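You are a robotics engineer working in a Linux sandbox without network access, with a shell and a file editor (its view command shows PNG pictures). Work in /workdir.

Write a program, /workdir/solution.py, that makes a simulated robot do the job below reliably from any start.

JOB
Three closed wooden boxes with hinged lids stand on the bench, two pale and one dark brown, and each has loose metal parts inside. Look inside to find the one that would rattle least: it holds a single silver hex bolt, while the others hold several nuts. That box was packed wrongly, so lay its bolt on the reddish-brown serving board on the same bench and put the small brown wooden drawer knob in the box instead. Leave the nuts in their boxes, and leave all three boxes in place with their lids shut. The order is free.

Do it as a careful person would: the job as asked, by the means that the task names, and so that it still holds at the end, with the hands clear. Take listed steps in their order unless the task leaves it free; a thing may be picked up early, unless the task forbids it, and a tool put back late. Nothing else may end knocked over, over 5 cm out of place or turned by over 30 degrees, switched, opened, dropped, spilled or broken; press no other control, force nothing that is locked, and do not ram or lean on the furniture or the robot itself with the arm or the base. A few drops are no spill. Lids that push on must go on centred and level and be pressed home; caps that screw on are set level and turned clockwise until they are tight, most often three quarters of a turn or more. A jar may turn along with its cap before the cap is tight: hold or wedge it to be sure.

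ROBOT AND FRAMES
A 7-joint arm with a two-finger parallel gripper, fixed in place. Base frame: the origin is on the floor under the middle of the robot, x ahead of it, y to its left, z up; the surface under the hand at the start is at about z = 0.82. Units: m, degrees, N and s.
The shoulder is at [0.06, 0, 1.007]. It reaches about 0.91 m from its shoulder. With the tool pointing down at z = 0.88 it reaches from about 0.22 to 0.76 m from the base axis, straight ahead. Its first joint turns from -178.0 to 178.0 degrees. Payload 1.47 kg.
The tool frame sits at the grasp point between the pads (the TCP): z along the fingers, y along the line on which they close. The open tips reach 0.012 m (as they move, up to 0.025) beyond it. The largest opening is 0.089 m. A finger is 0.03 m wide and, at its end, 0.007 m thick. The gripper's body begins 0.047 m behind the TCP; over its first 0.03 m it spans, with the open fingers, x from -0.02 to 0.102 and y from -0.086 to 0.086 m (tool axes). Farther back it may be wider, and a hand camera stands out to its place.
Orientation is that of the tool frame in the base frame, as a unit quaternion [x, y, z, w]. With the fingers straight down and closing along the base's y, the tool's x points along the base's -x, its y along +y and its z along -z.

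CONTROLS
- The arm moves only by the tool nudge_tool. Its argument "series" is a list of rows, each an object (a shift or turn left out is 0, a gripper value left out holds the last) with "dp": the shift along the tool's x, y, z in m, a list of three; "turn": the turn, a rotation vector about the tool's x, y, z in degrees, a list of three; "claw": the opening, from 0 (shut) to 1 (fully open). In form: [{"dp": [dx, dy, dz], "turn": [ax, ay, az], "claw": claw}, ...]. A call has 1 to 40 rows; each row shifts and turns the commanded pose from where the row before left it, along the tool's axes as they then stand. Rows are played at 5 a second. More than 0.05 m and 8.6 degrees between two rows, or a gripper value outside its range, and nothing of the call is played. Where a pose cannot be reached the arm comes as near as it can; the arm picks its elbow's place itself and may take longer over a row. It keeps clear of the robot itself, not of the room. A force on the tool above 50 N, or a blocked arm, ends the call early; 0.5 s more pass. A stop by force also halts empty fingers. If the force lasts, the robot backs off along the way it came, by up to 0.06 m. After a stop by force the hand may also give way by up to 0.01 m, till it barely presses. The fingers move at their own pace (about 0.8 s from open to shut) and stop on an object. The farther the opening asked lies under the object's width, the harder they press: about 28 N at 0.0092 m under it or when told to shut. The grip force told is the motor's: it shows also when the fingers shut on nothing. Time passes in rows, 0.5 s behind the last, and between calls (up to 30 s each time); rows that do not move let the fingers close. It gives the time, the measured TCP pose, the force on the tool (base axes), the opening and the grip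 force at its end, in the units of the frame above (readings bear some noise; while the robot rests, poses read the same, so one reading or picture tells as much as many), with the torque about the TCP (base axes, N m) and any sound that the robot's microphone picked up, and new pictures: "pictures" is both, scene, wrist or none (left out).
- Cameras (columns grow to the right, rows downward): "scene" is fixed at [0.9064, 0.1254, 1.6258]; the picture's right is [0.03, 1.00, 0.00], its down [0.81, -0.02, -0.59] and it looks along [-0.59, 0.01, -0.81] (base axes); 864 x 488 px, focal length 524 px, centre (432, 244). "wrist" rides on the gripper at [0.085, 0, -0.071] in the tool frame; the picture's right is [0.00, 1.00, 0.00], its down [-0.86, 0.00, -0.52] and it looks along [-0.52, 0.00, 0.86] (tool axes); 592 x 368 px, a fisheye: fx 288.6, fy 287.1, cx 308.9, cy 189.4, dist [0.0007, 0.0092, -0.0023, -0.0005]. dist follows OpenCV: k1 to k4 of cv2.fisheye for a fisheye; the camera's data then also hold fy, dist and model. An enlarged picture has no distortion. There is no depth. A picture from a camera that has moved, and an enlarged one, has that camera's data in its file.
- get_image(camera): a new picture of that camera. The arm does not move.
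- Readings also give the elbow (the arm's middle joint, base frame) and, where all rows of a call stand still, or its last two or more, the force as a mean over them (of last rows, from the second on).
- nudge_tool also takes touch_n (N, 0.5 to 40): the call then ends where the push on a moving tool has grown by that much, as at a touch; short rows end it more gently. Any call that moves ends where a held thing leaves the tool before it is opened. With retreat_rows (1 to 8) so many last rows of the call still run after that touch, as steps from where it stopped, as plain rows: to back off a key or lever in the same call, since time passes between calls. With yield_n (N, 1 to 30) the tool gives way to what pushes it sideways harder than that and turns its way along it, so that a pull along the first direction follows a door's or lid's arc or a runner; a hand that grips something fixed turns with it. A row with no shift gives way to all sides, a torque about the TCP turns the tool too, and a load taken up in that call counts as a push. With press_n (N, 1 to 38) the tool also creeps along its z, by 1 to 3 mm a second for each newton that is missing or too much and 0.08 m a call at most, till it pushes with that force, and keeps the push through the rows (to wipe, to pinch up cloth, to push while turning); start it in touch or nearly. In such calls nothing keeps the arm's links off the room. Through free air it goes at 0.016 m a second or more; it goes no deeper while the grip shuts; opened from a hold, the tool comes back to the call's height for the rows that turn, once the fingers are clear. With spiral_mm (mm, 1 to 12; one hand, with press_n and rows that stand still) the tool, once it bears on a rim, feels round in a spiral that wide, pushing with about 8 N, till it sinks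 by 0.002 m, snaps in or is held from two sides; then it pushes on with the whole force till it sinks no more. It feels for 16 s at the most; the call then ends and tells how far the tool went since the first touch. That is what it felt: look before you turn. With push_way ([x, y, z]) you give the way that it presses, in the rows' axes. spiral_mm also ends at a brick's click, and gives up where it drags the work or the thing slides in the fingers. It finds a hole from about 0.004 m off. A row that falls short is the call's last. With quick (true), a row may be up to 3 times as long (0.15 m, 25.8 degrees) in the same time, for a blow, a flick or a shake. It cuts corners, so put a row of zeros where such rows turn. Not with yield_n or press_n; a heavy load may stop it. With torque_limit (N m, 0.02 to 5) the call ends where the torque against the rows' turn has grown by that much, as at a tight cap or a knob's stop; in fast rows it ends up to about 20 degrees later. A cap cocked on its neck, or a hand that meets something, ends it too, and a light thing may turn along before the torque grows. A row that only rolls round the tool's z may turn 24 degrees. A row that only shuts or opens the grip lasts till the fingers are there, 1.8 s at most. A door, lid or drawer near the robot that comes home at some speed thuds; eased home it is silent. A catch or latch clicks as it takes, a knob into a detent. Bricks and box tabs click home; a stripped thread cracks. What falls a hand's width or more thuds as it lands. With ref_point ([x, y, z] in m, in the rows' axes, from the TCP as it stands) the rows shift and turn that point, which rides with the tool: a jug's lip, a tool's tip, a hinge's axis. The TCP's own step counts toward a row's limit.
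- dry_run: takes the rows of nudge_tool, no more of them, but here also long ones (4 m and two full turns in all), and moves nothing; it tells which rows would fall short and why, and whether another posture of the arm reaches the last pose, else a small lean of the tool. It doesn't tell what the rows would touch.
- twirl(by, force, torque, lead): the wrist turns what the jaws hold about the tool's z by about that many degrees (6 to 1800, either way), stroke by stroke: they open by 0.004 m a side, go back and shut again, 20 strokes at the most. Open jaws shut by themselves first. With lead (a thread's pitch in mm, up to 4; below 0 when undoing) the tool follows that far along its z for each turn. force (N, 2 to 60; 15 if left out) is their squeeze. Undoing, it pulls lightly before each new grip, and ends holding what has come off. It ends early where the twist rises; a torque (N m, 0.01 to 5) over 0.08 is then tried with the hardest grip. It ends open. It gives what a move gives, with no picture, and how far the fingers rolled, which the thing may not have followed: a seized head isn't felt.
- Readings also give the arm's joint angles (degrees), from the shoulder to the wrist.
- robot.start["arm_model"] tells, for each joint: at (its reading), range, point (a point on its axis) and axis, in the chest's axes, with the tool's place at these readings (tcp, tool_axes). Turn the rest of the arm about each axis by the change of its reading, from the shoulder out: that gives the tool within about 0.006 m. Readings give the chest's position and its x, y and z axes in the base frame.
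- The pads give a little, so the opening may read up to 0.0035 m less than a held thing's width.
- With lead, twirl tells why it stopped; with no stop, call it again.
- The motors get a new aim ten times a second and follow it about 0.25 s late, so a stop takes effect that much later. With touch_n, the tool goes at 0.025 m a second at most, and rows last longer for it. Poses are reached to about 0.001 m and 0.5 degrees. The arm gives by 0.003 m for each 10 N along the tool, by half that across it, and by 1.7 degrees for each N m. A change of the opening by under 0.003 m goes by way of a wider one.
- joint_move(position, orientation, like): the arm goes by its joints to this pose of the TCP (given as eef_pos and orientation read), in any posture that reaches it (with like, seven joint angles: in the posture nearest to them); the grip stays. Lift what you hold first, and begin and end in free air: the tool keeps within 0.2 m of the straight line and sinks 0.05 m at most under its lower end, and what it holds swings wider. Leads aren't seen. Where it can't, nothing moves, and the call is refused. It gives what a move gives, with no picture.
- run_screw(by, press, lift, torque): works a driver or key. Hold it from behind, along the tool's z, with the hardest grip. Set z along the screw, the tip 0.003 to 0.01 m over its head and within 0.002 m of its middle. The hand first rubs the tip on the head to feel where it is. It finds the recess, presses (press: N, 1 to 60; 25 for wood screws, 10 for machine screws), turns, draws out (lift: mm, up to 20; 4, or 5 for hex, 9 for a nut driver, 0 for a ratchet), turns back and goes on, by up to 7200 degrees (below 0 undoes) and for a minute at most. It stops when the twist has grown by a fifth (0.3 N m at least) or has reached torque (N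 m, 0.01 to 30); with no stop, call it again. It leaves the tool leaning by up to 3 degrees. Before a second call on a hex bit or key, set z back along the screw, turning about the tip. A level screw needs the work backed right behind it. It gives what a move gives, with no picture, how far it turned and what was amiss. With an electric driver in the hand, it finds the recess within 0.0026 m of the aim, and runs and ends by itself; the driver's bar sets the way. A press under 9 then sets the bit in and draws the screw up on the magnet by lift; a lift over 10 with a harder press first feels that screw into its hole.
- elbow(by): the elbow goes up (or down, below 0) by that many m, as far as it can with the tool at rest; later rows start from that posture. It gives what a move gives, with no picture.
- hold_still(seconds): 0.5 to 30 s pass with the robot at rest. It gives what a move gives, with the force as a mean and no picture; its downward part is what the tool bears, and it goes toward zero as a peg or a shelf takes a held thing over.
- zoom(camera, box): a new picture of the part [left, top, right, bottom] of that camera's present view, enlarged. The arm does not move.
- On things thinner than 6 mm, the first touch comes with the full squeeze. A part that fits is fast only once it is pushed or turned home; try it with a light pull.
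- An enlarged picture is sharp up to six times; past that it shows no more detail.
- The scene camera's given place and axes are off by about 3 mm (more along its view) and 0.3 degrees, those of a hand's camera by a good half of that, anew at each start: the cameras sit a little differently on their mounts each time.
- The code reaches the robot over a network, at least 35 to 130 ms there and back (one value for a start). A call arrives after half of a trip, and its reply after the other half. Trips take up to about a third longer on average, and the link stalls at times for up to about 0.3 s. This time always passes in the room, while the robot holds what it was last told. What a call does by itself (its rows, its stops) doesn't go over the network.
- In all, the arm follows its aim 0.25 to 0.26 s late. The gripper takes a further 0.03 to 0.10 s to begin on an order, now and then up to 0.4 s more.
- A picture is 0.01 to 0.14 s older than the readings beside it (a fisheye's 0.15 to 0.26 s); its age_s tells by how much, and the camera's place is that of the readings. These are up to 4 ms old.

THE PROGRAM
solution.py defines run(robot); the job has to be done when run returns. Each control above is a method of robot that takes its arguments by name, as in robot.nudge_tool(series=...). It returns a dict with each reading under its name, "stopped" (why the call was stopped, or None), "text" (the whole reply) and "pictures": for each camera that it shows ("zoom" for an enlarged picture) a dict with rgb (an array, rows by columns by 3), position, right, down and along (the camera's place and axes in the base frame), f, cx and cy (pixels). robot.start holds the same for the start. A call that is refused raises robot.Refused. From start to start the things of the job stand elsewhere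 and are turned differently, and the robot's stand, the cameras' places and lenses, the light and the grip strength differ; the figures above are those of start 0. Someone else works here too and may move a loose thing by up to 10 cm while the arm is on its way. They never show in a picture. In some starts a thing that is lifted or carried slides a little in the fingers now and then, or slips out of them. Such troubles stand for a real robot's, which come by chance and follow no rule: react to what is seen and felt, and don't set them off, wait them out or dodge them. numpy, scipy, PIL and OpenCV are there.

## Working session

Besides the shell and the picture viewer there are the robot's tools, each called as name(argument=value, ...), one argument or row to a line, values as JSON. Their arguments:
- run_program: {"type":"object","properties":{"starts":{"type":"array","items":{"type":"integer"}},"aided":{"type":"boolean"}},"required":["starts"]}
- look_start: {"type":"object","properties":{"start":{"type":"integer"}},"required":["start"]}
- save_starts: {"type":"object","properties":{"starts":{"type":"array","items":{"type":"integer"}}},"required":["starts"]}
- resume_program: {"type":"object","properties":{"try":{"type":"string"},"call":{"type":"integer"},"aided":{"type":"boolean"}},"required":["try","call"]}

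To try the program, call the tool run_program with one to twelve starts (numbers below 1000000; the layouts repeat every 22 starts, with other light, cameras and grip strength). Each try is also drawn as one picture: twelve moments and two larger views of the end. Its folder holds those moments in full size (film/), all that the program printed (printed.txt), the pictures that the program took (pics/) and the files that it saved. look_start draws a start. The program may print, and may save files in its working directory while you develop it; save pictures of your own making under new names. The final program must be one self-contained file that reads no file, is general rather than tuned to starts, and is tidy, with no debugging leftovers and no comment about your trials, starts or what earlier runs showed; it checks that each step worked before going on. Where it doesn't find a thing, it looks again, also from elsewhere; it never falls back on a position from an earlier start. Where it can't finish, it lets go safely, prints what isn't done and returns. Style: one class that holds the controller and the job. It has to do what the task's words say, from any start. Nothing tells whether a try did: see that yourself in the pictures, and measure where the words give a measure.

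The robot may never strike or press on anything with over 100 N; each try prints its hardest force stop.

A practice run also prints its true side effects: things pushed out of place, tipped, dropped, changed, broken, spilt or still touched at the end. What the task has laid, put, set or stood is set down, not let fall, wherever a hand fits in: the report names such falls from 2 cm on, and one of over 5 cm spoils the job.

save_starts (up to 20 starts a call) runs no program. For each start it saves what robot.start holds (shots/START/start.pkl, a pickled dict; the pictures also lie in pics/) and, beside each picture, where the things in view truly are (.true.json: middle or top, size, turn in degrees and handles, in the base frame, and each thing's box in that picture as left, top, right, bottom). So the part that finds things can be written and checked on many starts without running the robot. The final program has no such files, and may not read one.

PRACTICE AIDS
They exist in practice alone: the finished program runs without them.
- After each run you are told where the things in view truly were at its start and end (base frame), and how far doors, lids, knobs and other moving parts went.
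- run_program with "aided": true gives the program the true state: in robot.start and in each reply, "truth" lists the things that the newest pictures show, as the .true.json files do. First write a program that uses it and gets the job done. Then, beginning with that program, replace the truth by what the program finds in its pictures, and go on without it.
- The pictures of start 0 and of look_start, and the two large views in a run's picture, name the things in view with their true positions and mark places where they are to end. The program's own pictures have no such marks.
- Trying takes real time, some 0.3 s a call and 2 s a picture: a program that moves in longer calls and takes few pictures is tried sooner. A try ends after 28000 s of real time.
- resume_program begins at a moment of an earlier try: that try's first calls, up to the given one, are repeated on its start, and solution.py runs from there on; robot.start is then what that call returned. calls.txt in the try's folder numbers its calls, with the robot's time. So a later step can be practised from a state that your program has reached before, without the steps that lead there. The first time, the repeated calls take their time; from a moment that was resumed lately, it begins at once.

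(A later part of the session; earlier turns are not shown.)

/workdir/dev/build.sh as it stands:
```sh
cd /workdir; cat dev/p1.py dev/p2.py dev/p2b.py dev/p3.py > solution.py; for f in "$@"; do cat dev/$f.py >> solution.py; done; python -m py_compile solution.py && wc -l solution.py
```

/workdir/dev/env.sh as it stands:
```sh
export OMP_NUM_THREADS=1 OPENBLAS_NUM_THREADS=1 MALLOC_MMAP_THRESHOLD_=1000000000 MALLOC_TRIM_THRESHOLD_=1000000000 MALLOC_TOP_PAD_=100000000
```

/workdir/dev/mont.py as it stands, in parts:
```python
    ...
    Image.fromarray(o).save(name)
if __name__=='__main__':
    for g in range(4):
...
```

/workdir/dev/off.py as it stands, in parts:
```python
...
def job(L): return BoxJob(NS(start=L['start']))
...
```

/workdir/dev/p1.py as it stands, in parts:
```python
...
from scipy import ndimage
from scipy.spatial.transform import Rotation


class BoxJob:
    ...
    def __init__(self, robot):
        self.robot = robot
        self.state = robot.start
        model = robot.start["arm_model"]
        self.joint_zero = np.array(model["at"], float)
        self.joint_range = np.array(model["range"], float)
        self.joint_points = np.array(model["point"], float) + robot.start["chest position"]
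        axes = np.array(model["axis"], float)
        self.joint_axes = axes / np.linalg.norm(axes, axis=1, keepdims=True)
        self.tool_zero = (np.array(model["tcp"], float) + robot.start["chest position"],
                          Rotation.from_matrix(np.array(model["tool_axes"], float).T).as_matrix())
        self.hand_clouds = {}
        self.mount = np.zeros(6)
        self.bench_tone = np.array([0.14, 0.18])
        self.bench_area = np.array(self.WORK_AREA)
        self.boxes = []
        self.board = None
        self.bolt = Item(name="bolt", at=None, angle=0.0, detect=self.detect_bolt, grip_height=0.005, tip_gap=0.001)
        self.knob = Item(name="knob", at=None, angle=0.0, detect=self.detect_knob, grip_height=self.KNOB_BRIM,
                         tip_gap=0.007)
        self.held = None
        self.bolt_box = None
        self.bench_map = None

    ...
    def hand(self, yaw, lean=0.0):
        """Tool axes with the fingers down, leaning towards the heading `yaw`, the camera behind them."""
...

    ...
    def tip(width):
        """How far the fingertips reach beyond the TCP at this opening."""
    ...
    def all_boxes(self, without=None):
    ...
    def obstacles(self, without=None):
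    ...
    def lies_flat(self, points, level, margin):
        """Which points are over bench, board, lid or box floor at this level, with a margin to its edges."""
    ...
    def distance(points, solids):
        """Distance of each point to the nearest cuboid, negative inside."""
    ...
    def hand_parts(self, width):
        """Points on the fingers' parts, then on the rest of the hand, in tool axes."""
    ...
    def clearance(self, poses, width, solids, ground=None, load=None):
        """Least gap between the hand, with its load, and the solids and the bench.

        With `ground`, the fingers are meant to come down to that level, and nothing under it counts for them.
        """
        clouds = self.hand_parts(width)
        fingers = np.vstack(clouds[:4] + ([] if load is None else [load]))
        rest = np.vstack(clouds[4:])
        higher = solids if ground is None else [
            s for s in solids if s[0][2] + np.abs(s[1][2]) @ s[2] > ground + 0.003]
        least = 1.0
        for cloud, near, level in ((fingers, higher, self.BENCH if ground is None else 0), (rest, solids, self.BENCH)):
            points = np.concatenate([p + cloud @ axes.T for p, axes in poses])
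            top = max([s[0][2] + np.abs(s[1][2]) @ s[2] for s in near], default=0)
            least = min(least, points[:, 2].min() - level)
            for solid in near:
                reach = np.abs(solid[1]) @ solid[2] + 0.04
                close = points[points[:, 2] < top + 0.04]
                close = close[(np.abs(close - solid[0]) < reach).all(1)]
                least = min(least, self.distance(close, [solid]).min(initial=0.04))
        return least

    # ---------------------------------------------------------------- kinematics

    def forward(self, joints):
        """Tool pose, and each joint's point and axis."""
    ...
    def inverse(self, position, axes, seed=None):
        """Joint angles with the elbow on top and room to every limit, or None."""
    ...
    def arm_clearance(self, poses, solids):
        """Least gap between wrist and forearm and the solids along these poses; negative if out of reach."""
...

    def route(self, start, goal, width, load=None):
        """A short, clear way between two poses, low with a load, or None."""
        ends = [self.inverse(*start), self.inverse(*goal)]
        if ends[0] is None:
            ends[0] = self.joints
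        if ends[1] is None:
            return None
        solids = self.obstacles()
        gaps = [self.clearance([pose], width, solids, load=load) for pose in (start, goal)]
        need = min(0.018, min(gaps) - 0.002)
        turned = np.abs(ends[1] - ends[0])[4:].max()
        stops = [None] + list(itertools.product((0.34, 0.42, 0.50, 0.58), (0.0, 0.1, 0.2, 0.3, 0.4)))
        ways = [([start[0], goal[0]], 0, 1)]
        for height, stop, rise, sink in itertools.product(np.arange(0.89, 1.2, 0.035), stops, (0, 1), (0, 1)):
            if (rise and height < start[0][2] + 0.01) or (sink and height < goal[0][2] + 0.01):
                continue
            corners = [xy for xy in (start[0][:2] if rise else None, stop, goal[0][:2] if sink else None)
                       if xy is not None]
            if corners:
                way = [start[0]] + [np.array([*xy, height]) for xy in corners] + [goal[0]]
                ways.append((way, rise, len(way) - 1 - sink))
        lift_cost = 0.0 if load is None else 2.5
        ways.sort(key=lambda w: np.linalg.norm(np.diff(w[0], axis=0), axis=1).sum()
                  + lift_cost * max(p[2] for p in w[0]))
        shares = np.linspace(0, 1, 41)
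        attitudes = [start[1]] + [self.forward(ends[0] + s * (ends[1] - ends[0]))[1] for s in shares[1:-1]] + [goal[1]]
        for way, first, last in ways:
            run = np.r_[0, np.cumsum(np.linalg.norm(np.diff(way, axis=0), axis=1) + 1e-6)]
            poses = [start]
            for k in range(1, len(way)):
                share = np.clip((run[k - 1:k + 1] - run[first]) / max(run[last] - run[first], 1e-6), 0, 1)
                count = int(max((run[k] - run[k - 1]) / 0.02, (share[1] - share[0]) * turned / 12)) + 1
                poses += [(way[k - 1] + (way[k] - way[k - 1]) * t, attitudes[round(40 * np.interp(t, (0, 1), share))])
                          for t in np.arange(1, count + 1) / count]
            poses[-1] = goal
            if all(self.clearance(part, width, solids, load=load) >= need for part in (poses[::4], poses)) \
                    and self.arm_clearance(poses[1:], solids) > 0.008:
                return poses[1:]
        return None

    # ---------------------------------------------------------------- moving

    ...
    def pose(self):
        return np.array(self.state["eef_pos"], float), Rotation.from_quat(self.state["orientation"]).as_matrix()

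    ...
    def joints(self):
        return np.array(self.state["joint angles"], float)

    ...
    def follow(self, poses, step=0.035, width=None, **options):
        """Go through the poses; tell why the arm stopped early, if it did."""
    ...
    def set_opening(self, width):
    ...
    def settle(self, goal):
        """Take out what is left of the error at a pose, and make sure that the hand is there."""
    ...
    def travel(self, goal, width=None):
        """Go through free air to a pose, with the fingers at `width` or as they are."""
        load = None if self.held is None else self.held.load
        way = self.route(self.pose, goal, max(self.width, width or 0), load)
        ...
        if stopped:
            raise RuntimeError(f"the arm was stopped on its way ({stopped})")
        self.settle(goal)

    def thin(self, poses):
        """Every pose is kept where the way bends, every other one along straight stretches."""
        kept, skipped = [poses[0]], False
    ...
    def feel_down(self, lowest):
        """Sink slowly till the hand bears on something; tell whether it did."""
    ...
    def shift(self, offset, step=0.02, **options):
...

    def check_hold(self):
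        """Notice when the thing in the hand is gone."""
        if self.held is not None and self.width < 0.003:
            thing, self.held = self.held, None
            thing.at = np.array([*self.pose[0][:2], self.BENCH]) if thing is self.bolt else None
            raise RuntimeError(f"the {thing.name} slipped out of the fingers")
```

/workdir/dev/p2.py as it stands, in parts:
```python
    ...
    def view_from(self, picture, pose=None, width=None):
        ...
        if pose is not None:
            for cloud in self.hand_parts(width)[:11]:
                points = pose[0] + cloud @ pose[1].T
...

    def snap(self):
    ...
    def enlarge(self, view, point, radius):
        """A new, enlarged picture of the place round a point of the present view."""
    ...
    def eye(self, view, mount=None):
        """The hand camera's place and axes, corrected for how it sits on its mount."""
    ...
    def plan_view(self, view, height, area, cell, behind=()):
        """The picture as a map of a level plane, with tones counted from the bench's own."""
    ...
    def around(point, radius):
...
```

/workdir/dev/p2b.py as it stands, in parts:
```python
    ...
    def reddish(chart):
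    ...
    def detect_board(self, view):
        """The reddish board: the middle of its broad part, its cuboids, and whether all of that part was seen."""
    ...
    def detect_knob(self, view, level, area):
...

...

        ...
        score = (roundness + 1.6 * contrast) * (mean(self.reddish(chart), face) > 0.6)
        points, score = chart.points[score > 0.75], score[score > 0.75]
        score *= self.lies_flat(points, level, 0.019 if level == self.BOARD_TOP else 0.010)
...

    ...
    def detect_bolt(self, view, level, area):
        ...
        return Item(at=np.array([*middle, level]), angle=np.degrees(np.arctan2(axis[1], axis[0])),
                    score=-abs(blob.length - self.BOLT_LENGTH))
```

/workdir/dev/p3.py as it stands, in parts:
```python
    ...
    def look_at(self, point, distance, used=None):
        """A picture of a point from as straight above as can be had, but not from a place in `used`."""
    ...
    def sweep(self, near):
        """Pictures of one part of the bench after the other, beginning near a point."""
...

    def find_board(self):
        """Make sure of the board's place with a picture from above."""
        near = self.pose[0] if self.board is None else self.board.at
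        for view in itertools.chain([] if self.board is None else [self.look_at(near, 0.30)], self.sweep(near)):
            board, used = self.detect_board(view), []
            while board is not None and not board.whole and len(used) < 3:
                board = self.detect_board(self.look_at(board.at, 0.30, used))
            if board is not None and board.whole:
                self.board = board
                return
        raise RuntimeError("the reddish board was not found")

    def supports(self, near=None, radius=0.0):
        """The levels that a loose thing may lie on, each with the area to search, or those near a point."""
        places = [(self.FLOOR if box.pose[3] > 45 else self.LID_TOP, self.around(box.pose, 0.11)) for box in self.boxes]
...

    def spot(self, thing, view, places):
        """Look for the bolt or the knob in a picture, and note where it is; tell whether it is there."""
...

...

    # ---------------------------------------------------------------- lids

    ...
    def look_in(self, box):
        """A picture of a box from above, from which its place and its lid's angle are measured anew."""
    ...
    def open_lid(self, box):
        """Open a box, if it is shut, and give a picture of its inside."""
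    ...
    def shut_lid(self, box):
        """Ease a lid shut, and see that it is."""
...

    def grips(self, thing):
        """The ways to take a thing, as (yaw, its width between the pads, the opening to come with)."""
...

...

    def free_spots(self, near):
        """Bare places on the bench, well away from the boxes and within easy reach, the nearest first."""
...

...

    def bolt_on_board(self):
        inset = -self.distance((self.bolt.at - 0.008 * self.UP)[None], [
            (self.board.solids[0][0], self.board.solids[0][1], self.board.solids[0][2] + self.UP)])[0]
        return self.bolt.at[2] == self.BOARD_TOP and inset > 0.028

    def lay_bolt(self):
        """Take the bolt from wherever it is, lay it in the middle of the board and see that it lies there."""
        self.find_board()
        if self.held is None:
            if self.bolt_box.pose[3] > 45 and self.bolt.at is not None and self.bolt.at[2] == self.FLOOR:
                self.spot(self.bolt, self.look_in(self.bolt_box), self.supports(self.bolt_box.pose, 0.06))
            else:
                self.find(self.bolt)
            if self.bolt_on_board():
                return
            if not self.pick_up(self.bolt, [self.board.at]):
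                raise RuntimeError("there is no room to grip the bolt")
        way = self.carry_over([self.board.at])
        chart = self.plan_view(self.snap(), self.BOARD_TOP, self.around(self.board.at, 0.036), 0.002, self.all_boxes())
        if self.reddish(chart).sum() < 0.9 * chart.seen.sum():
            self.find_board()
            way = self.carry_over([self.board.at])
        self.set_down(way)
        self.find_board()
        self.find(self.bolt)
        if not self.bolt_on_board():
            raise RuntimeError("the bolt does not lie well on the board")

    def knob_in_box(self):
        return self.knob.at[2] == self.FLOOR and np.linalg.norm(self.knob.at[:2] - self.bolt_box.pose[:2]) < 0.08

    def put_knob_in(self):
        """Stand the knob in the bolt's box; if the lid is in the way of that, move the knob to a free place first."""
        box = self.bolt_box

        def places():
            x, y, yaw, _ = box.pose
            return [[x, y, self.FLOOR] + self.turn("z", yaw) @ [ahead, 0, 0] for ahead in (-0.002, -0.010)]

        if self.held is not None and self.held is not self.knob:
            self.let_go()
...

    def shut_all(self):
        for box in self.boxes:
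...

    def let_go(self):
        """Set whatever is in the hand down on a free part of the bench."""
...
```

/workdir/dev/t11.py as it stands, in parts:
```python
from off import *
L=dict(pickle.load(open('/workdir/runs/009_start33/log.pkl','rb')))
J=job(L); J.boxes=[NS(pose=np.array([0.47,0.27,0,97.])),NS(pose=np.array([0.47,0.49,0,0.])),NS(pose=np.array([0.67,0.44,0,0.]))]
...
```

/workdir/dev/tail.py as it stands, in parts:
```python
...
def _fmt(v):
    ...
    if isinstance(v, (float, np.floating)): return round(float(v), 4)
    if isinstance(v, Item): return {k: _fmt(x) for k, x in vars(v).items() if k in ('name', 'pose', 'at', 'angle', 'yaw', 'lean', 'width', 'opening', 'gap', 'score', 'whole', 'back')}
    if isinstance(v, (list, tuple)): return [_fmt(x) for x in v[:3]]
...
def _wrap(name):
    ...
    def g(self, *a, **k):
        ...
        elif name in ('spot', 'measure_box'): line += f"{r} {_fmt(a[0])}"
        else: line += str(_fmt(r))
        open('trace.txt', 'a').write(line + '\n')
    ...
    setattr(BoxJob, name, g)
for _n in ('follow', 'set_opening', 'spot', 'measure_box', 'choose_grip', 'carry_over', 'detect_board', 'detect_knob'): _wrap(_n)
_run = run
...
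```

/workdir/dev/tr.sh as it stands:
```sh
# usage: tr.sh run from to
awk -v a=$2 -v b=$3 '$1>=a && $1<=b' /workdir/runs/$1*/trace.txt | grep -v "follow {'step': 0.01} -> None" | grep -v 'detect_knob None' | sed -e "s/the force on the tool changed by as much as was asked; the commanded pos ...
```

View /workdir/view/show.png

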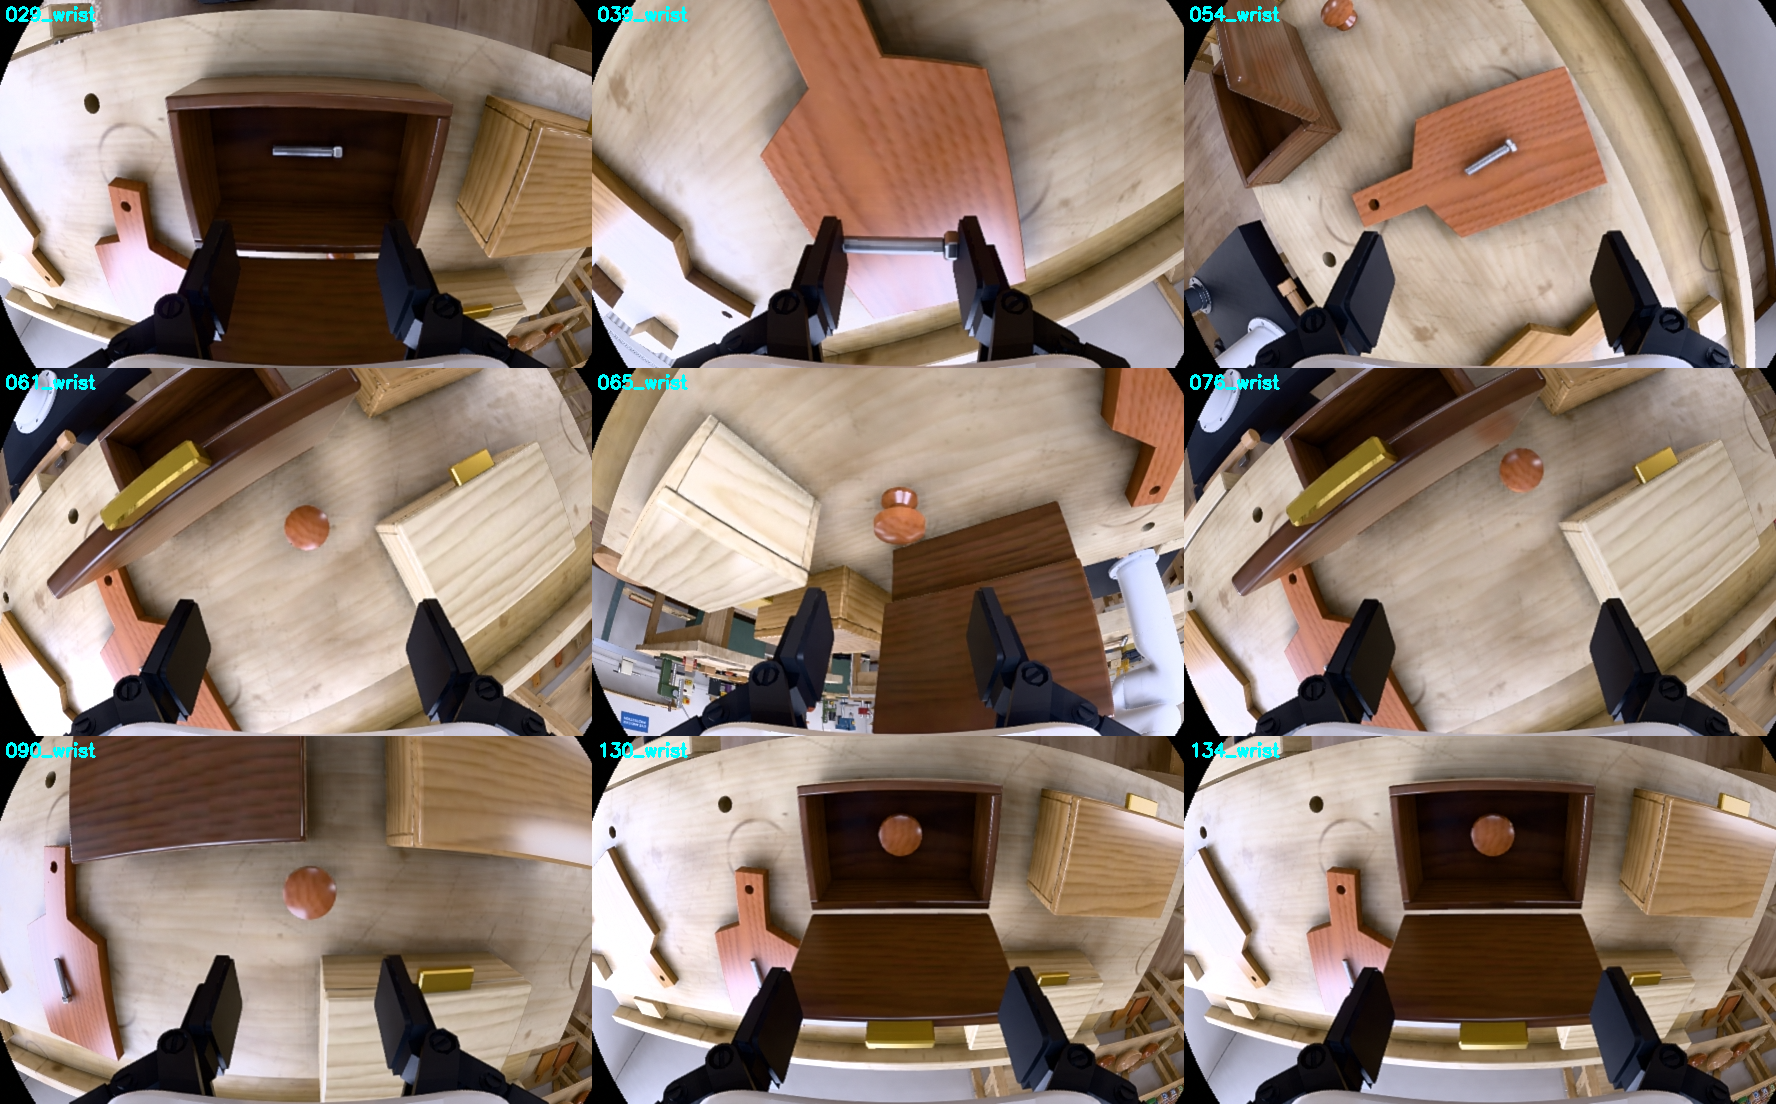

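```bash
cd /workdir/dev && . ./env.sh; cp p1.py p1_v1.py; cp p3.py p3_v1.py; python - <<'E'
s=open('p1.py').read()
s=s.replace("from scipy.spatial.transform import Rotation\n","from scipy.sparse.csgraph import dijkstra\nfrom scipy.spatial.transform import Rotation\n")
i=s.index("    def route("); j=s.index("    # ---------------------------------------------------------------- moving")
s=s[:i]+'''    def route(self, start, goal, width, load=None):
        """A short, clear way between two poses, or None. With a load it keeps low and over the bench."""
        ends = [self.inverse(*start), self.inverse(*goal)]
        if ends[1] is None:
            return None
        if ends[0] is None:
            ends[0] = self.joints
        solids, turned = self.obstacles(), np.abs(ends[1] - ends[0])[4:].max()
        attitudes = [start[1], *(self.forward(joints)[1] for joints in np.linspace(*ends, 41)[1:-1]), goal[1]]
        needs = [min(0.018, self.clearance([pose], width, solids, load=load) - 0.002) for pose in (start, goal)]

        def leg(a, b):
            """The poses between two stops, each a position and the share of the turn made so far, if they are clear."""
            count = int(max(np.linalg.norm(b[:3] - a[:3]) / 0.02, abs(b[3] - a[3]) * turned / 12)) + 1
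            poses = [(stop[:3], attitudes[round(40 * stop[3])]) for stop in np.linspace(a, b, count + 1)[1:]]
            need = min([0.018] + [n for n, end in zip(needs, stops) if (end == a).all() or (end == b).all()])
            clear = all(self.clearance(part, width, solids, load=load) >= need for part in (poses[::4], poses))
            return poses if clear and self.arm_clearance(poses, solids) > 0.008 else None

        stops = np.array([[*start[0], 0], [*goal[0], 1]])
        legs = {(0, 1): leg(*stops)}
        if legs[0, 1] is not None:
            return legs[0, 1]
        nearest = 0.34 if load is None else self.bench_area[0, 0] + 0.08
        columns = [start[0][:2], goal[0][:2], *itertools.product(np.arange(nearest, 0.7, 0.075), np.arange(0, 0.5, 0.09))]
        stops = np.vstack([stops] + [
            [*xy, height, share] for xy in columns for height in (0.885, 0.93, 0.97, 1.02, 1.08, 1.15) for share in (0, 1)
            if self.clearance([(np.array([*xy, height]), attitudes[40 * share])], width, solids, load=load) >= 0.018])
        span = stops[:, None] - stops
        length = np.hypot(np.linalg.norm(span[..., :3], axis=-1), 0.001 * turned * span[..., 3])
        height = (stops[:, None, 2] + stops[:, 2]) / 2 - 0.87
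        cost = (0.03 + length * (1 + (0 if load is None else 15) * height)) * (length < 0.32)
        while len(legs) < 1500:
            total, before = dijkstra(cost, indices=0, return_predecessors=True)
            if np.isinf(total[1]):
                break
            path = [1]
            while path[0]:
                path.insert(0, before[path[0]])
            for a, b in zip(path, path[1:]):
                if (a, b) not in legs:
                    legs[a, b] = leg(stops[a], stops[b])
                if legs[a, b] is None:
                    cost[a, b] = 0
                    if b > 1 and self.inverse(stops[b, :3], attitudes[40 * int(stops[b, 3])]) is None:
                        cost[:, b] = 0
            if all(legs[pair] for pair in zip(path, path[1:])):
                return [pose for pair in zip(path, path[1:]) for pose in legs[pair]]
        return None

'''+s[j:]
s=s.replace("load = None if self.held is None else self.held.load","load = None if self.held is None else self.held.grip.load")
s=s.replace('''            raise RuntimeError(f"the arm was stopped on its way ({stopped})")
        self.settle(goal)
''','''            raise RuntimeError(f"the arm was stopped on its way ({stopped})")
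        if abs(self.joints[2]) > 15:
            self.state = self.robot.elbow(by=0.1)
        self.settle(goal)
''')
i=s.index("    def check_hold(")
s=s[:i]+'''    def check_hold(self):
        """Notice when the thing in the hand is gone; it is then looked for under the hand first."""
        thing = self.held
        if thing is not None and abs(self.width - thing.grip.width) > 0.005:
            self.set_opening(0)
            if self.width < 0.003:
                self.held, thing.dropped = None, True
                thing.at = np.array([*self.pose[0][:2], self.BENCH])
                raise RuntimeError(f"the {thing.name} slipped out of the fingers")

'''
s=s.replace('''        self.bolt = Item(name="bolt", at=None, angle=0.0, detect=self.detect_bolt, grip_height=0.005, tip_gap=0.001)
        self.knob = Item(name="knob", at=None, angle=0.0, detect=self.detect_knob, grip_height=self.KNOB_BRIM,
                         tip_gap=0.007)
''','''        self.bolt = Item(name="bolt", at=None, angle=0.0, dropped=False, detect=self.detect_bolt,
                         grip_height=0.005, tip_gap=0.001, ample_room=0.006)
        self.knob = Item(name="knob", at=None, angle=0.0, dropped=False, detect=self.detect_knob,
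                         grip_height=self.KNOB_BRIM, tip_gap=0.007, ample_room=0.012)
''')
open('p1.py','w').write(s)

s=open('p2.py').read()
s=s.replace("for cloud in self.hand_parts(width)[:11]:","for cloud in self.hand_parts(width)[:11] + ([] if self.held is None else [self.held.grip.load]):")
open('p2.py','w').write(s)

s=open('p2b.py').read()
s=s.replace("score=-abs(blob.length - self.BOLT_LENGTH))","score=1.4 - 45 * abs(blob.length - self.BOLT_LENGTH))")
s=s.replace("points, score = chart.points[score > 0.75], score[score > 0.75]","points, score = chart.points[score > 0.9], score[score > 0.9]")
open('p2b.py','w').write(s)

s=open('p3.py').read()
i=s.index("    def find_board("); j=s.index("    def supports(")
s=s[:i]+'''    def find_board(self):
        """Make sure of the board's place with a picture from above, and give that picture."""
        near = self.pose[0] if self.board is None else self.board.at
        for view in itertools.chain([] if self.board is None else [self.look_at(near, 0.30)], self.sweep(near)):
            board, used = self.detect_board(view), []
            while board is not None and not board.whole and len(used) < 3:
                view = self.look_at(board.at, 0.30, used)
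                board = self.detect_board(view)
            if board is not None and board.whole:
                self.board = board
                return view
        raise RuntimeError("the reddish board was not found")

'''+s[j:]
i=s.index("    def spot("); j=s.index("    # ---------------------------------------------------------------- lids")
s=s[:i]+'''    def sightings(self, thing, view, places):
        fits = (thing.detect(view, level, area) for level, area in places)
        return sorted((fit for fit in fits if fit is not None), key=lambda fit: -fit.score)

    def spot(self, thing, view, places):
        """Look for the bolt or the knob in a picture and note where it is; tell whether it is there."""
        for fit in self.sightings(thing, view, places)[:1]:
            thing.at, thing.angle = fit.at, fit.angle
            return True
        return False

    def confirm(self, thing, view, near):
        """Look for a thing in an enlarged picture of the place near a point."""
        return self.spot(thing, self.enlarge(view, near, 0.06), self.supports(near, 0.025))

    def find(self, thing):
        """Find the bolt or the knob where it was last, else anywhere on the bench, and confirm it from close above."""
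        near, doubtful = self.pose[0] if thing.at is None else thing.at, []

        def proves_true(fit):
            try:
                return self.confirm(thing, self.look_at(fit.at, 0.26), fit.at)
            except RuntimeError as error:
                print(f"Passing over something like the {thing.name}: {error}")
                return False

        first = [] if thing.at is None else [self.look_at(near, 0.26)]
        if first and self.confirm(thing, first[0], near):
            return
        inside = (self.look_in(box) for box in self.boxes if box.pose[3] > 45)
        for view in itertools.chain(first, inside, self.sweep(near)):
            for fit in self.sightings(thing, view, self.supports()):
                if fit.score < 1.1:
                    doubtful.append(fit)
                elif proves_true(fit):
                    return
        if not any(proves_true(fit) for fit in sorted(doubtful, key=lambda fit: -fit.score)[:4]):
            thing.at = None
            raise RuntimeError(f"the {thing.name} was not found")

'''+s[j:]
i=s.index("    def grips("); j=s.index("    def free_spots(")
s=s[:i]+'''    def grips(self, thing, lean):
        """The ways to take a thing with this lean of the hand; a way's doubt counts against the room that it leaves."""
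        if thing is self.knob:
            kinds = [(turn, self.KNOB_WIDTH, opening, doubt)
                     for opening, doubt in ((0.062, 0), (0.048, 0.003)) for turn in range(0, 180, 30)]
            asides, low_end = [0.0], 0.0
        else:
            kinds = [(turn, self.BOLT_SHANK, 0.028 + 0.0006 * abs(turn), 1e-4 * abs(turn)) for turn in range(-40, 41, 20)]
            kinds += [(90 + turn, self.BOLT_LENGTH, 0.064, 0.001 + 2e-4 * abs(turn)) for turn in (-15, 0, 15)]
            asides, low_end = np.linspace(-0.01, 0.01, 5), 0.01 * np.clip(lean / 15, -1, 1)
        axes, slope, grips = self.hand(0, lean), np.radians(lean), []
        for (turn, width, opening, doubt), aside, flip in itertools.product(kinds, asides, (0, 180)):
            raised = 0.016 * abs(np.sin(slope)) - aside * np.sin(slope)
            depth = (thing.grip_height - thing.tip_gap - raised) / np.cos(slope)
            foot = [aside, 0, self.tip(width) - depth] - thing.grip_height * axes[2]
            half = [0.015, 0.015] if thing is self.knob else [0.007, 0.025] if width > 0.03 else [0.025, 0.007]
            if depth > 0.001:
                grips.append(Item(yaw=thing.angle + turn + flip, lean=lean, width=width, opening=opening, foot=foot,
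                                  load=foot + (self.CORNERS + self.UP) * [*half, thing.grip_height / 2] @ axes,
                                  doubt=doubt + 0.2 * abs(aside - low_end) + 1e-4 * abs(lean)))
        return sorted(grips, key=lambda grip: grip.doubt)

    def grip_pose(self, grip, at, yaw):
        axes = self.hand(yaw, grip.lean)
        return at - axes @ grip.foot, axes

    def way_in(self, thing, grip, at, yaw, loaded):
        """The better straight way down to a grip, along the fingers or plumb, with the gap that it leaves."""
        position, axes = self.grip_pose(grip, at, yaw)
        way = Item(grip=grip, at=at, yaw=yaw, gap=-1.0, worth=-1.0)
        solids = self.obstacles(without=thing)
        opening, load = (grip.width + 0.012, grip.load) if loaded else (grip.opening, None)
        for back in [-axes[:, 2], self.UP][:2 if grip.lean else 1]:
            line = [(position + distance * back, axes) for distance in np.linspace(0, 0.10, 6)]
            gap = min(self.clearance(line, opening, solids, at[2], load), thing.ample_room)
            if gap > max(way.gap, 0):
                gap = min(gap, self.arm_clearance(line[::5], solids))
            if gap > max(way.gap, 0):
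                way.gap, way.back = gap, back
                way.worth = gap - 1e-5 * np.abs(self.inverse(position, axes) - self.joints).max()
        return way

    def best_set_down(self, thing, grip, spots):
        return max((self.way_in(thing, grip, at, yaw, True) for at in spots for yaw in range(-180, 180, 30)),
                   key=lambda way: way.worth)

    def choose_grip(self, thing, spots, room):
        """The grip that leaves the most room both where the thing lies and where it is to go, or None."""
        best, most, onward = None, -1.0, {}
        grips = [grip for lean in (0, 8, 15, 22, 30, -15, -30) for grip in self.grips(thing, lean)]
        for grip in sorted(grips, key=lambda grip: grip.doubt):
            if most > thing.ample_room - grip.doubt:
                break
            way = self.way_in(thing, grip, thing.at, grip.yaw, False)
            if way.gap < room or way.worth - grip.doubt < most:
                continue
            if grip.lean not in onward:
                onward[grip.lean] = self.best_set_down(thing, grip, spots)
            then = onward[grip.lean]
            turn = np.abs(self.inverse(*self.grip_pose(grip, way.at, way.yaw))[6]
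                          - self.inverse(*self.grip_pose(then.grip, then.at, then.yaw))[6]) if then.gap > 0 else 0
            worth = min(way.gap, then.gap + 0.002) + way.worth - way.gap - grip.doubt - 1e-5 * turn
            if then.gap >= room and worth > most:
                best, most = way, worth
        return best

    def lift_off(self, way):
        """The shift along a way in that gets a thing clear of the box or the ground."""
        return (0.078 if way.at[2] == self.FLOOR else 0.03) * way.back / way.back[2]

    def pick_up(self, thing, spots, room=0.0005):
        """Take up a thing so that it can be set down at one of the spots; False if no grip has room for that."""
        for _ in range(4):
            way = self.choose_grip(thing, spots, room)
            if way is None:
                return False
            grip, angle = way.grip, thing.angle
            position, axes = self.grip_pose(grip, way.at, way.yaw)
            self.travel((position + 0.10 * way.back, axes), grip.opening)
            seen = self.confirm(thing, self.snap(), way.at)
            turned = (thing.angle - angle + 90) % 180 - 90
            if seen and np.linalg.norm(thing.at - way.at) < 0.012 and abs(turned) < 8:
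                break
            self.find(thing)
        else:
            raise RuntimeError(f"the {thing.name} was not where the hand came for it")
        if thing is self.knob:
            thing.at = way.at  # a slanting view is thrown off by the stem
        position, axes = self.grip_pose(grip, thing.at, way.yaw + turned)
        stop = position + (0.006 if thing is self.bolt else 0) * way.back
        if self.follow([(position + 0.085 * way.back, axes), (stop, axes)], step=0.01, touch_n=6.0):
            raise RuntimeError(f"the fingers met something on their way to the {thing.name}")
        self.settle((stop, axes))
        if thing is self.bolt and self.feel_down(position[2] - 0.008):
            self.shift((self.tip(grip.width) - self.tip(grip.opening) + thing.tip_gap) * self.UP)
        self.set_opening(0)
        if not (0.005 < self.width < 0.058 if thing is self.bolt else 0.012 < self.width < 0.046):
            raise RuntimeError(f"the fingers did not get hold of the {thing.name}")
        grip.width = self.width
        self.held, thing.grip = thing, grip
        self.shift(self.lift_off(way), step=0.012)
        self.check_hold()
        return True

    def carry_over(self, spots):
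        """Bring the thing in the hand over the spot that has the most room; give the way down to it."""
        way = self.best_set_down(self.held, self.held.grip, spots)
        if way.gap < 0:
            raise RuntimeError(f"there is no room to set the {self.held.name} down")
        position, axes = self.grip_pose(way.grip, way.at, way.yaw)
        self.travel((position + self.lift_off(way), axes))
        return way

    def set_down(self, way):
        """Lower the thing in the hand till it bears on the ground, let go and back off."""
        thing = self.held
        position, axes = self.grip_pose(way.grip, way.at, way.yaw)
        touched = self.follow([(position + 0.010 * self.UP, axes)], step=0.006, touch_n=5.0)
        self.check_hold()
        touched = touched or self.feel_down(position[2] - 0.008)
        self.check_hold()
        if not touched or self.pose[0][2] > position[2] + 0.022:
            raise RuntimeError(f"the {thing.name} did not come to rest at the height expected")
        self.held, thing.at, thing.dropped = None, way.at, False
        self.set_opening(max(self.width + 0.012, 0.046 if thing is self.knob else 0.024))
        self.shift(0.09 * way.back, step=0.012)

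'''+s[j:]
i=s.index("    def bolt_on_board("); j=s.index("    def shut_all(")
s=s[:i]+'''    def bolt_on_board(self):
        return self.lies_flat(self.bolt.at[None], self.BOARD_TOP, 0.028)[0] and self.bolt.at[2] == self.BOARD_TOP

    def board_below(self):
        """Whether the board, red or pink with glare, is still under the hand."""
        chart = self.plan_view(self.snap(), self.BOARD_TOP, self.around(self.board.at, 0.036), 0.002, self.all_boxes())
        return (self.reddish(chart) | (chart.warm - chart.gold > 0.06))[chart.seen].sum() >= 0.85 * chart.seen.sum()

    def lay_bolt(self):
        """Take the bolt from wherever it is, lay it in the middle of the board and see that it lies there."""
        bolt, box = self.bolt, self.bolt_box
        self.find_board()
        if self.held is None:
            in_box = bolt.at is not None and bolt.at[2] == self.FLOOR
            if not (in_box and self.confirm(bolt, self.look_in(box), bolt.at)):
                self.find(bolt)
            if self.bolt_on_board() and not bolt.dropped:
                return
            if not self.take(bolt, [self.board.at]):
                if self.bolt_on_board():
                    return
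                raise RuntimeError("there is no room to grip the bolt")
        way = self.carry_over([self.board.at])
        if not self.board_below():
            self.find_board()
            way = self.carry_over([self.board.at])
        self.set_down(way)
        if not self.confirm(bolt, self.find_board(), bolt.at):
            self.find(bolt)
        if not self.bolt_on_board():
            raise RuntimeError("the bolt does not lie well on the board")

    def take(self, thing, spots):
        """Pick a thing up, shutting the open lid first if that is in the way."""
        if thing.at[2] != self.FLOOR and self.bolt_box.pose[3] > 45:
            if self.pick_up(thing, spots, 0.005):
                return True
            self.shut_lid(self.bolt_box)
        return self.pick_up(thing, spots)

    def knob_in_box(self):
        return self.knob.at[2] == self.FLOOR and np.linalg.norm(self.knob.at[:2] - self.bolt_box.pose[:2]) < 0.08

    def places_in_box(self):
        x, y, yaw, _ = self.bolt_box.pose
        return [[x, y, self.FLOOR] + self.turn("z", yaw) @ [ahead, 0, 0] for ahead in (-0.002, -0.010)]

    def put_knob_in(self):
        """Set the knob down in the bolt's box and see it there; if it is badly placed for that, move it aside first."""
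        knob, box = self.knob, self.bolt_box
        if self.held is not knob or box.pose[3] < 45:
            self.let_go()
        for _ in range(3):
            if self.held is knob:
                break
            self.open_lid(box)
            self.find(knob)
            if self.knob_in_box():
                if not (knob.dropped and self.pick_up(knob, self.places_in_box(), 0.004)):
                    return
            elif not self.pick_up(knob, self.places_in_box(), 0.006):
                aside = self.free_spots(knob.at)
                if not self.take(knob, aside):
                    raise RuntimeError("there is no room to grip the knob")
                self.set_down(self.carry_over(aside))
        if self.held is not knob:
            raise RuntimeError("there is no grip that gets the knob into the box")
        self.set_down(self.carry_over(self.places_in_box()))
        if not (self.confirm(knob, self.look_in(box), knob.at) and self.knob_in_box()):
            raise RuntimeError("the knob was not seen in the box")

'''+s[j:]
open('p3.py','w').write(s)
s=open('tail.py').read()
s=s.replace("'score', 'whole', 'back')","'score', 'whole', 'grip', 'foot')").replace("'detect_knob'):","'detect_knob', 'detect_bolt', 'board_below', 'route'):")
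s=s.replace("        else: line += str(_fmt(r))","        elif name == 'route': line += 'None' if r is None else f'n={len(r)} top={max(p[2] for p, _ in r):.3f} ' + str([np.round(p, 2).tolist() for p, _ in r[::6]])\n        else: line += str(_fmt(r))")
open('tail.py','w').write(s)
E
sed -i "s/grep -v 'detect_knob None'/grep -v 'detect_.* None'/; s/ -e 's\/,back:.\*\/\/'//" tr.sh
cat > t13.py <<'E'
from off import *
import time
L=dict(pickle.load(open('/workdir/runs/009_start33/log.pkl','rb')))
def mk(dx=0,dy=0):
    J=job(L); J.boxes=[NS(pose=np.array([0.47+dx,0.27+dy,0,97.]),from_above=True),NS(pose=np.array([0.47+dx,0.49+dy,0,0.]),from_above=True),NS(pose=np.array([0.67+dx,0.44+dy,0,0.]),from_above=False)]
    J.bolt_box=J.boxes[0]; J.bench_area=np.array([[0.36+dx,0.84+dx],[-0.3,0.7+dy]])
    J.board=NS(at=np.array([0.55+dx,0.06+dy,0.836]),solids=[(np.array([0.55+dx,0.06+dy,0.828]),np.eye(3),np.array([0.085,0.06,0.008]))])
    put(J,np.array([0.49+dx,0.27+dy,1.03]),J.hand(0)); return J
def put(J,p,R,w=0.089):
    J.state={'eef_pos':p,'orientation':Rot.from_matrix(R).as_quat(),'joint angles':J.inverse(p,R),'width':w}
if __name__=='__main__':
  for dx,k in ((0,(0.668,0.183)),(-0.05,(0.538,0.306)),(-0.05,(0.511,0.293)),(-0.05,(0.59,0.224)),(0.05,(0.791,0.281)),(-0.05,(0.529,0.389)),(0,(0.62,0.27)),(0,(0.60,0.22)),(0.05,(0.7,0.3))):
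    J=mk(dx); J.knob.at=np.array([*k,0.82]); t0=time.time()
    w=J.choose_grip(J.knob,J.places_in_box(),0.006); out=f'{dx} {k} {time.time()-t0:.1f}s '
    if w:
        out+=f'yaw {w.yaw} lean {w.grip.lean} op {w.grip.opening} gap {w.gap:.4f} '
        p,R=J.grip_pose(w.grip,w.at,w.yaw); put(J,p+J.lift_off(w),R,0.037); J.held=J.knob; J.knob.grip=w.grip
        s=J.best_set_down(J.knob,w.grip,J.places_in_box()); q,Q=J.grip_pose(w.grip,s.at,s.yaw); t0=time.time()
        r=J.route(J.pose,(q+J.lift_off(s),Q),0.037,w.grip.load)
        out+=f'-> yaw {s.yaw} gap {s.gap:.4f} route {time.time()-t0:.1f}s '+('None' if r is None else f'top {max(p[2] for p,_ in r):.3f} '+str([np.round(p,2).tolist() for p,_ in r[::5]]))
    print(out)
E
time python t13.py
```

```text
0 (0.668, 0.183) 0.3s yaw 330.0 lean 0 op 0.062 gap 0.0120 -> yaw 0 gap 0.0120 route 1.6s top 0.937 [[0.67, 0.16, 0.88], [0.65, 0.09, 0.89], [0.55, 0.09, 0.91], [0.46, 0.09, 0.93], [0.45, 0.16, 0.93], [0.46, 0.25, 0.94]]
-0.05 (0.538, 0.306) 3.0s 
-0.05 (0.511, 0.293) 2.9s 
-0.05 (0.59, 0.224) 0.5s yaw 300.0 lean 0 op 0.062 gap 0.0120 -> yaw 0 gap 0.0120 route 7.0s top 0.937 [[0.6, 0.21, 0.88], [0.66, 0.13, 0.88], [0.65, 0.09, 0.89], [0.56, 0.09, 0.9], [0.46, 0.09, 0.92], [0.39, 0.11, 0.93], [0.4, 0.2, 0.93]]
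0.05 (0.791, 0.281) 6.1s yaw 60.0 lean 22 op 0.062 gap 0.0120 -> yaw 0 gap 0.0113 route 1.3s top 0.941 [[0.77, 0.25, 0.89], [0.71, 0.18, 0.91], [0.65, 0.1, 0.93], [0.61, 0.09, 0.93], [0.58, 0.09, 0.93], [0.54, 0.09, 0.93], [0.51, 0.09, 0.93], [0.49, 0.13, 0.93], [0.51, 0.22, 0.94]]
-0.05 (0.529, 0.389) 3.2s 
0 (0.62, 0.27) 3.6s yaw 180.0 lean 0 op 0.062 gap 0.0120 -> yaw 0 gap 0.0120 route 4.6s top 0.937 [[0.62, 0.25, 0.88], [0.65, 0.16, 0.88], [0.65, 0.09, 0.89], [0.55, 0.09, 0.91], [0.46, 0.09, 0.93], [0.44, 0.11, 0.93], [0.44, 0.14, 0.93], [0.44, 0.17, 0.93], [0.46, 0.25, 0.94]]
0 (0.6, 0.22) 3.9s yaw 210.0 lean 15 op 0.062 gap 0.0120 -> yaw 0 gap 0.0120 route 3.8s top 0.970 [[0.62, 0.21, 0.88], [0.64, 0.15, 0.9], [0.59, 0.09, 0.93], [0.5, 0.09, 0.96], [0.44, 0.12, 0.96], [0.45, 0.2, 0.95]]
0.05 (0.7, 0.3) 5.7s yaw 90.0 lean 8 op 0.062 gap 0.0120 -> yaw 0 gap 0.0120 route 3.3s top 1.080 [[0.7, 0.29, 0.9], [0.69, 0.29, 0.95], [0.68, 0.29, 0.98], [0.66, 0.28, 1.02], [0.65, 0.27, 1.05], [0.62, 0.27, 1.08], [0.55, 0.27, 1.04], [0.51, 0.27, 0.96]]
real	0m54.451s
user	0m52.417s
sys	0m0.973s
```

```bash
cd /workdir/dev && . ./env.sh; python - <<'E'
s=open('p1.py').read()
i=s.index("        least = 1.0\n        for cloud, near, level"); j=s.index("    # ---------------------------------------------------------------- kinematics")
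s=s[:i]+'''        least = 0.025
        for cloud, near, level in ((fingers, higher, self.BENCH if ground is None else 0), (rest, solids, self.BENCH)):
            points = np.concatenate([p + cloud @ axes.T for p, axes in poses]).T.copy()
            low, high = points.min(1), points.max(1)
            least = min(least, low[2] - level)
            for solid in near:
                reach = np.abs(solid[1]) @ solid[2] + max(least, 0)
                if (solid[0] + reach > low).all() and (solid[0] - reach < high).all():
                    close = points[:, (np.abs(points - solid[0][:, None]) < reach[:, None]).all(0)]
                    least = self.distance(close.T, [solid]).min(initial=least)
        return least

'''+s[j:]
s=s.replace('"""Least gap between the hand, with its load, and the solids and the bench.\n','"""Least gap, up to 25 mm, between the hand with its load and the solids and the bench.\n')
s=s.replace('''        columns = [start[0][:2], goal[0][:2], *itertools.product(np.arange(nearest, 0.7, 0.075), np.arange(0, 0.5, 0.09))]
''','''        columns = list(itertools.product([*stops[:, 0], *np.arange(nearest, 0.7, 0.09)],
                                         [*stops[:, 1], *np.arange(0, 0.5, 0.11)]))
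''')
open('p1.py','w').write(s)
E
time python t13.py | cut -c1-330; sh build.sh tail
```

```text
0 (0.668, 0.183) 0.1s yaw 330.0 lean 0 op 0.062 gap 0.0120 -> yaw 0 gap 0.0120 route 3.0s top 0.937 [[0.67, 0.16, 0.88], [0.67, 0.07, 0.88], [0.65, 0.01, 0.89], [0.56, 0.06, 0.91], [0.48, 0.1, 0.93], [0.46, 0.18, 0.93], [0.46, 0.27, 0.94]]
-0.05 (0.538, 0.306) 0.7s 
-0.05 (0.511, 0.293) 0.6s 
-0.05 (0.59, 0.224) 0.2s yaw 300.0 lean 0 op 0.062 gap 0.0120 -> yaw 0 gap 0.0120 route 9.9s None
0.05 (0.791, 0.281) 3.3s yaw 60.0 lean 22 op 0.062 gap 0.0120 -> yaw 0 gap 0.0113 route 2.4s top 0.941 [[0.77, 0.25, 0.89], [0.72, 0.17, 0.91], [0.65, 0.11, 0.93], [0.58, 0.11, 0.93], [0.56, 0.11, 0.93], [0.55, 0.11, 0.93], [0.53, 0.11, 0.93], [0.52, 0.11, 0.93], [0.51, 0.18, 0.94], [0.51, 0.27, 0.94]]
-0.05 (0.529, 0.389) 0.5s 
0 (0.62, 0.27) 1.0s yaw 180.0 lean 0 op 0.062 gap 0.0120 -> yaw 0 gap 0.0120 route 3.8s top 0.970 [[0.62, 0.25, 0.89], [0.62, 0.16, 0.91], [0.6, 0.11, 0.94], [0.55, 0.11, 0.95], [0.49, 0.11, 0.96], [0.46, 0.15, 0.96], [0.46, 0.23, 0.94]]
0 (0.6, 0.22) 0.8s yaw 210.0 lean 15 op 0.062 gap 0.0120 -> yaw 0 gap 0.0120 route 5.3s top 0.940 [[0.61, 0.21, 0.89], [0.61, 0.11, 0.91], [0.61, 0.02, 0.93], [0.55, 0.04, 0.93], [0.48, 0.09, 0.93], [0.46, 0.16, 0.93], [0.46, 0.25, 0.94]]
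0.05 (0.7, 0.3) 1.7s yaw 90.0 lean 8 op 0.062 gap 0.0120 -> yaw 0 gap 0.0120 route 2.4s top 0.939 [[0.7, 0.28, 0.88], [0.69, 0.19, 0.9], [0.67, 0.11, 0.93], [0.58, 0.11, 0.91], [0.49, 0.11, 0.88], [0.49, 0.11, 0.9], [0.49, 0.11, 0.91], [0.5, 0.11, 0.92], [0.5, 0.11, 0.93], [0.5, 0.16, 0.93], [0.5, 0.25, 0.94]]
1295 solution.py
real	0m36.881s
user	0m35.730s
sys	0m0.143s
```

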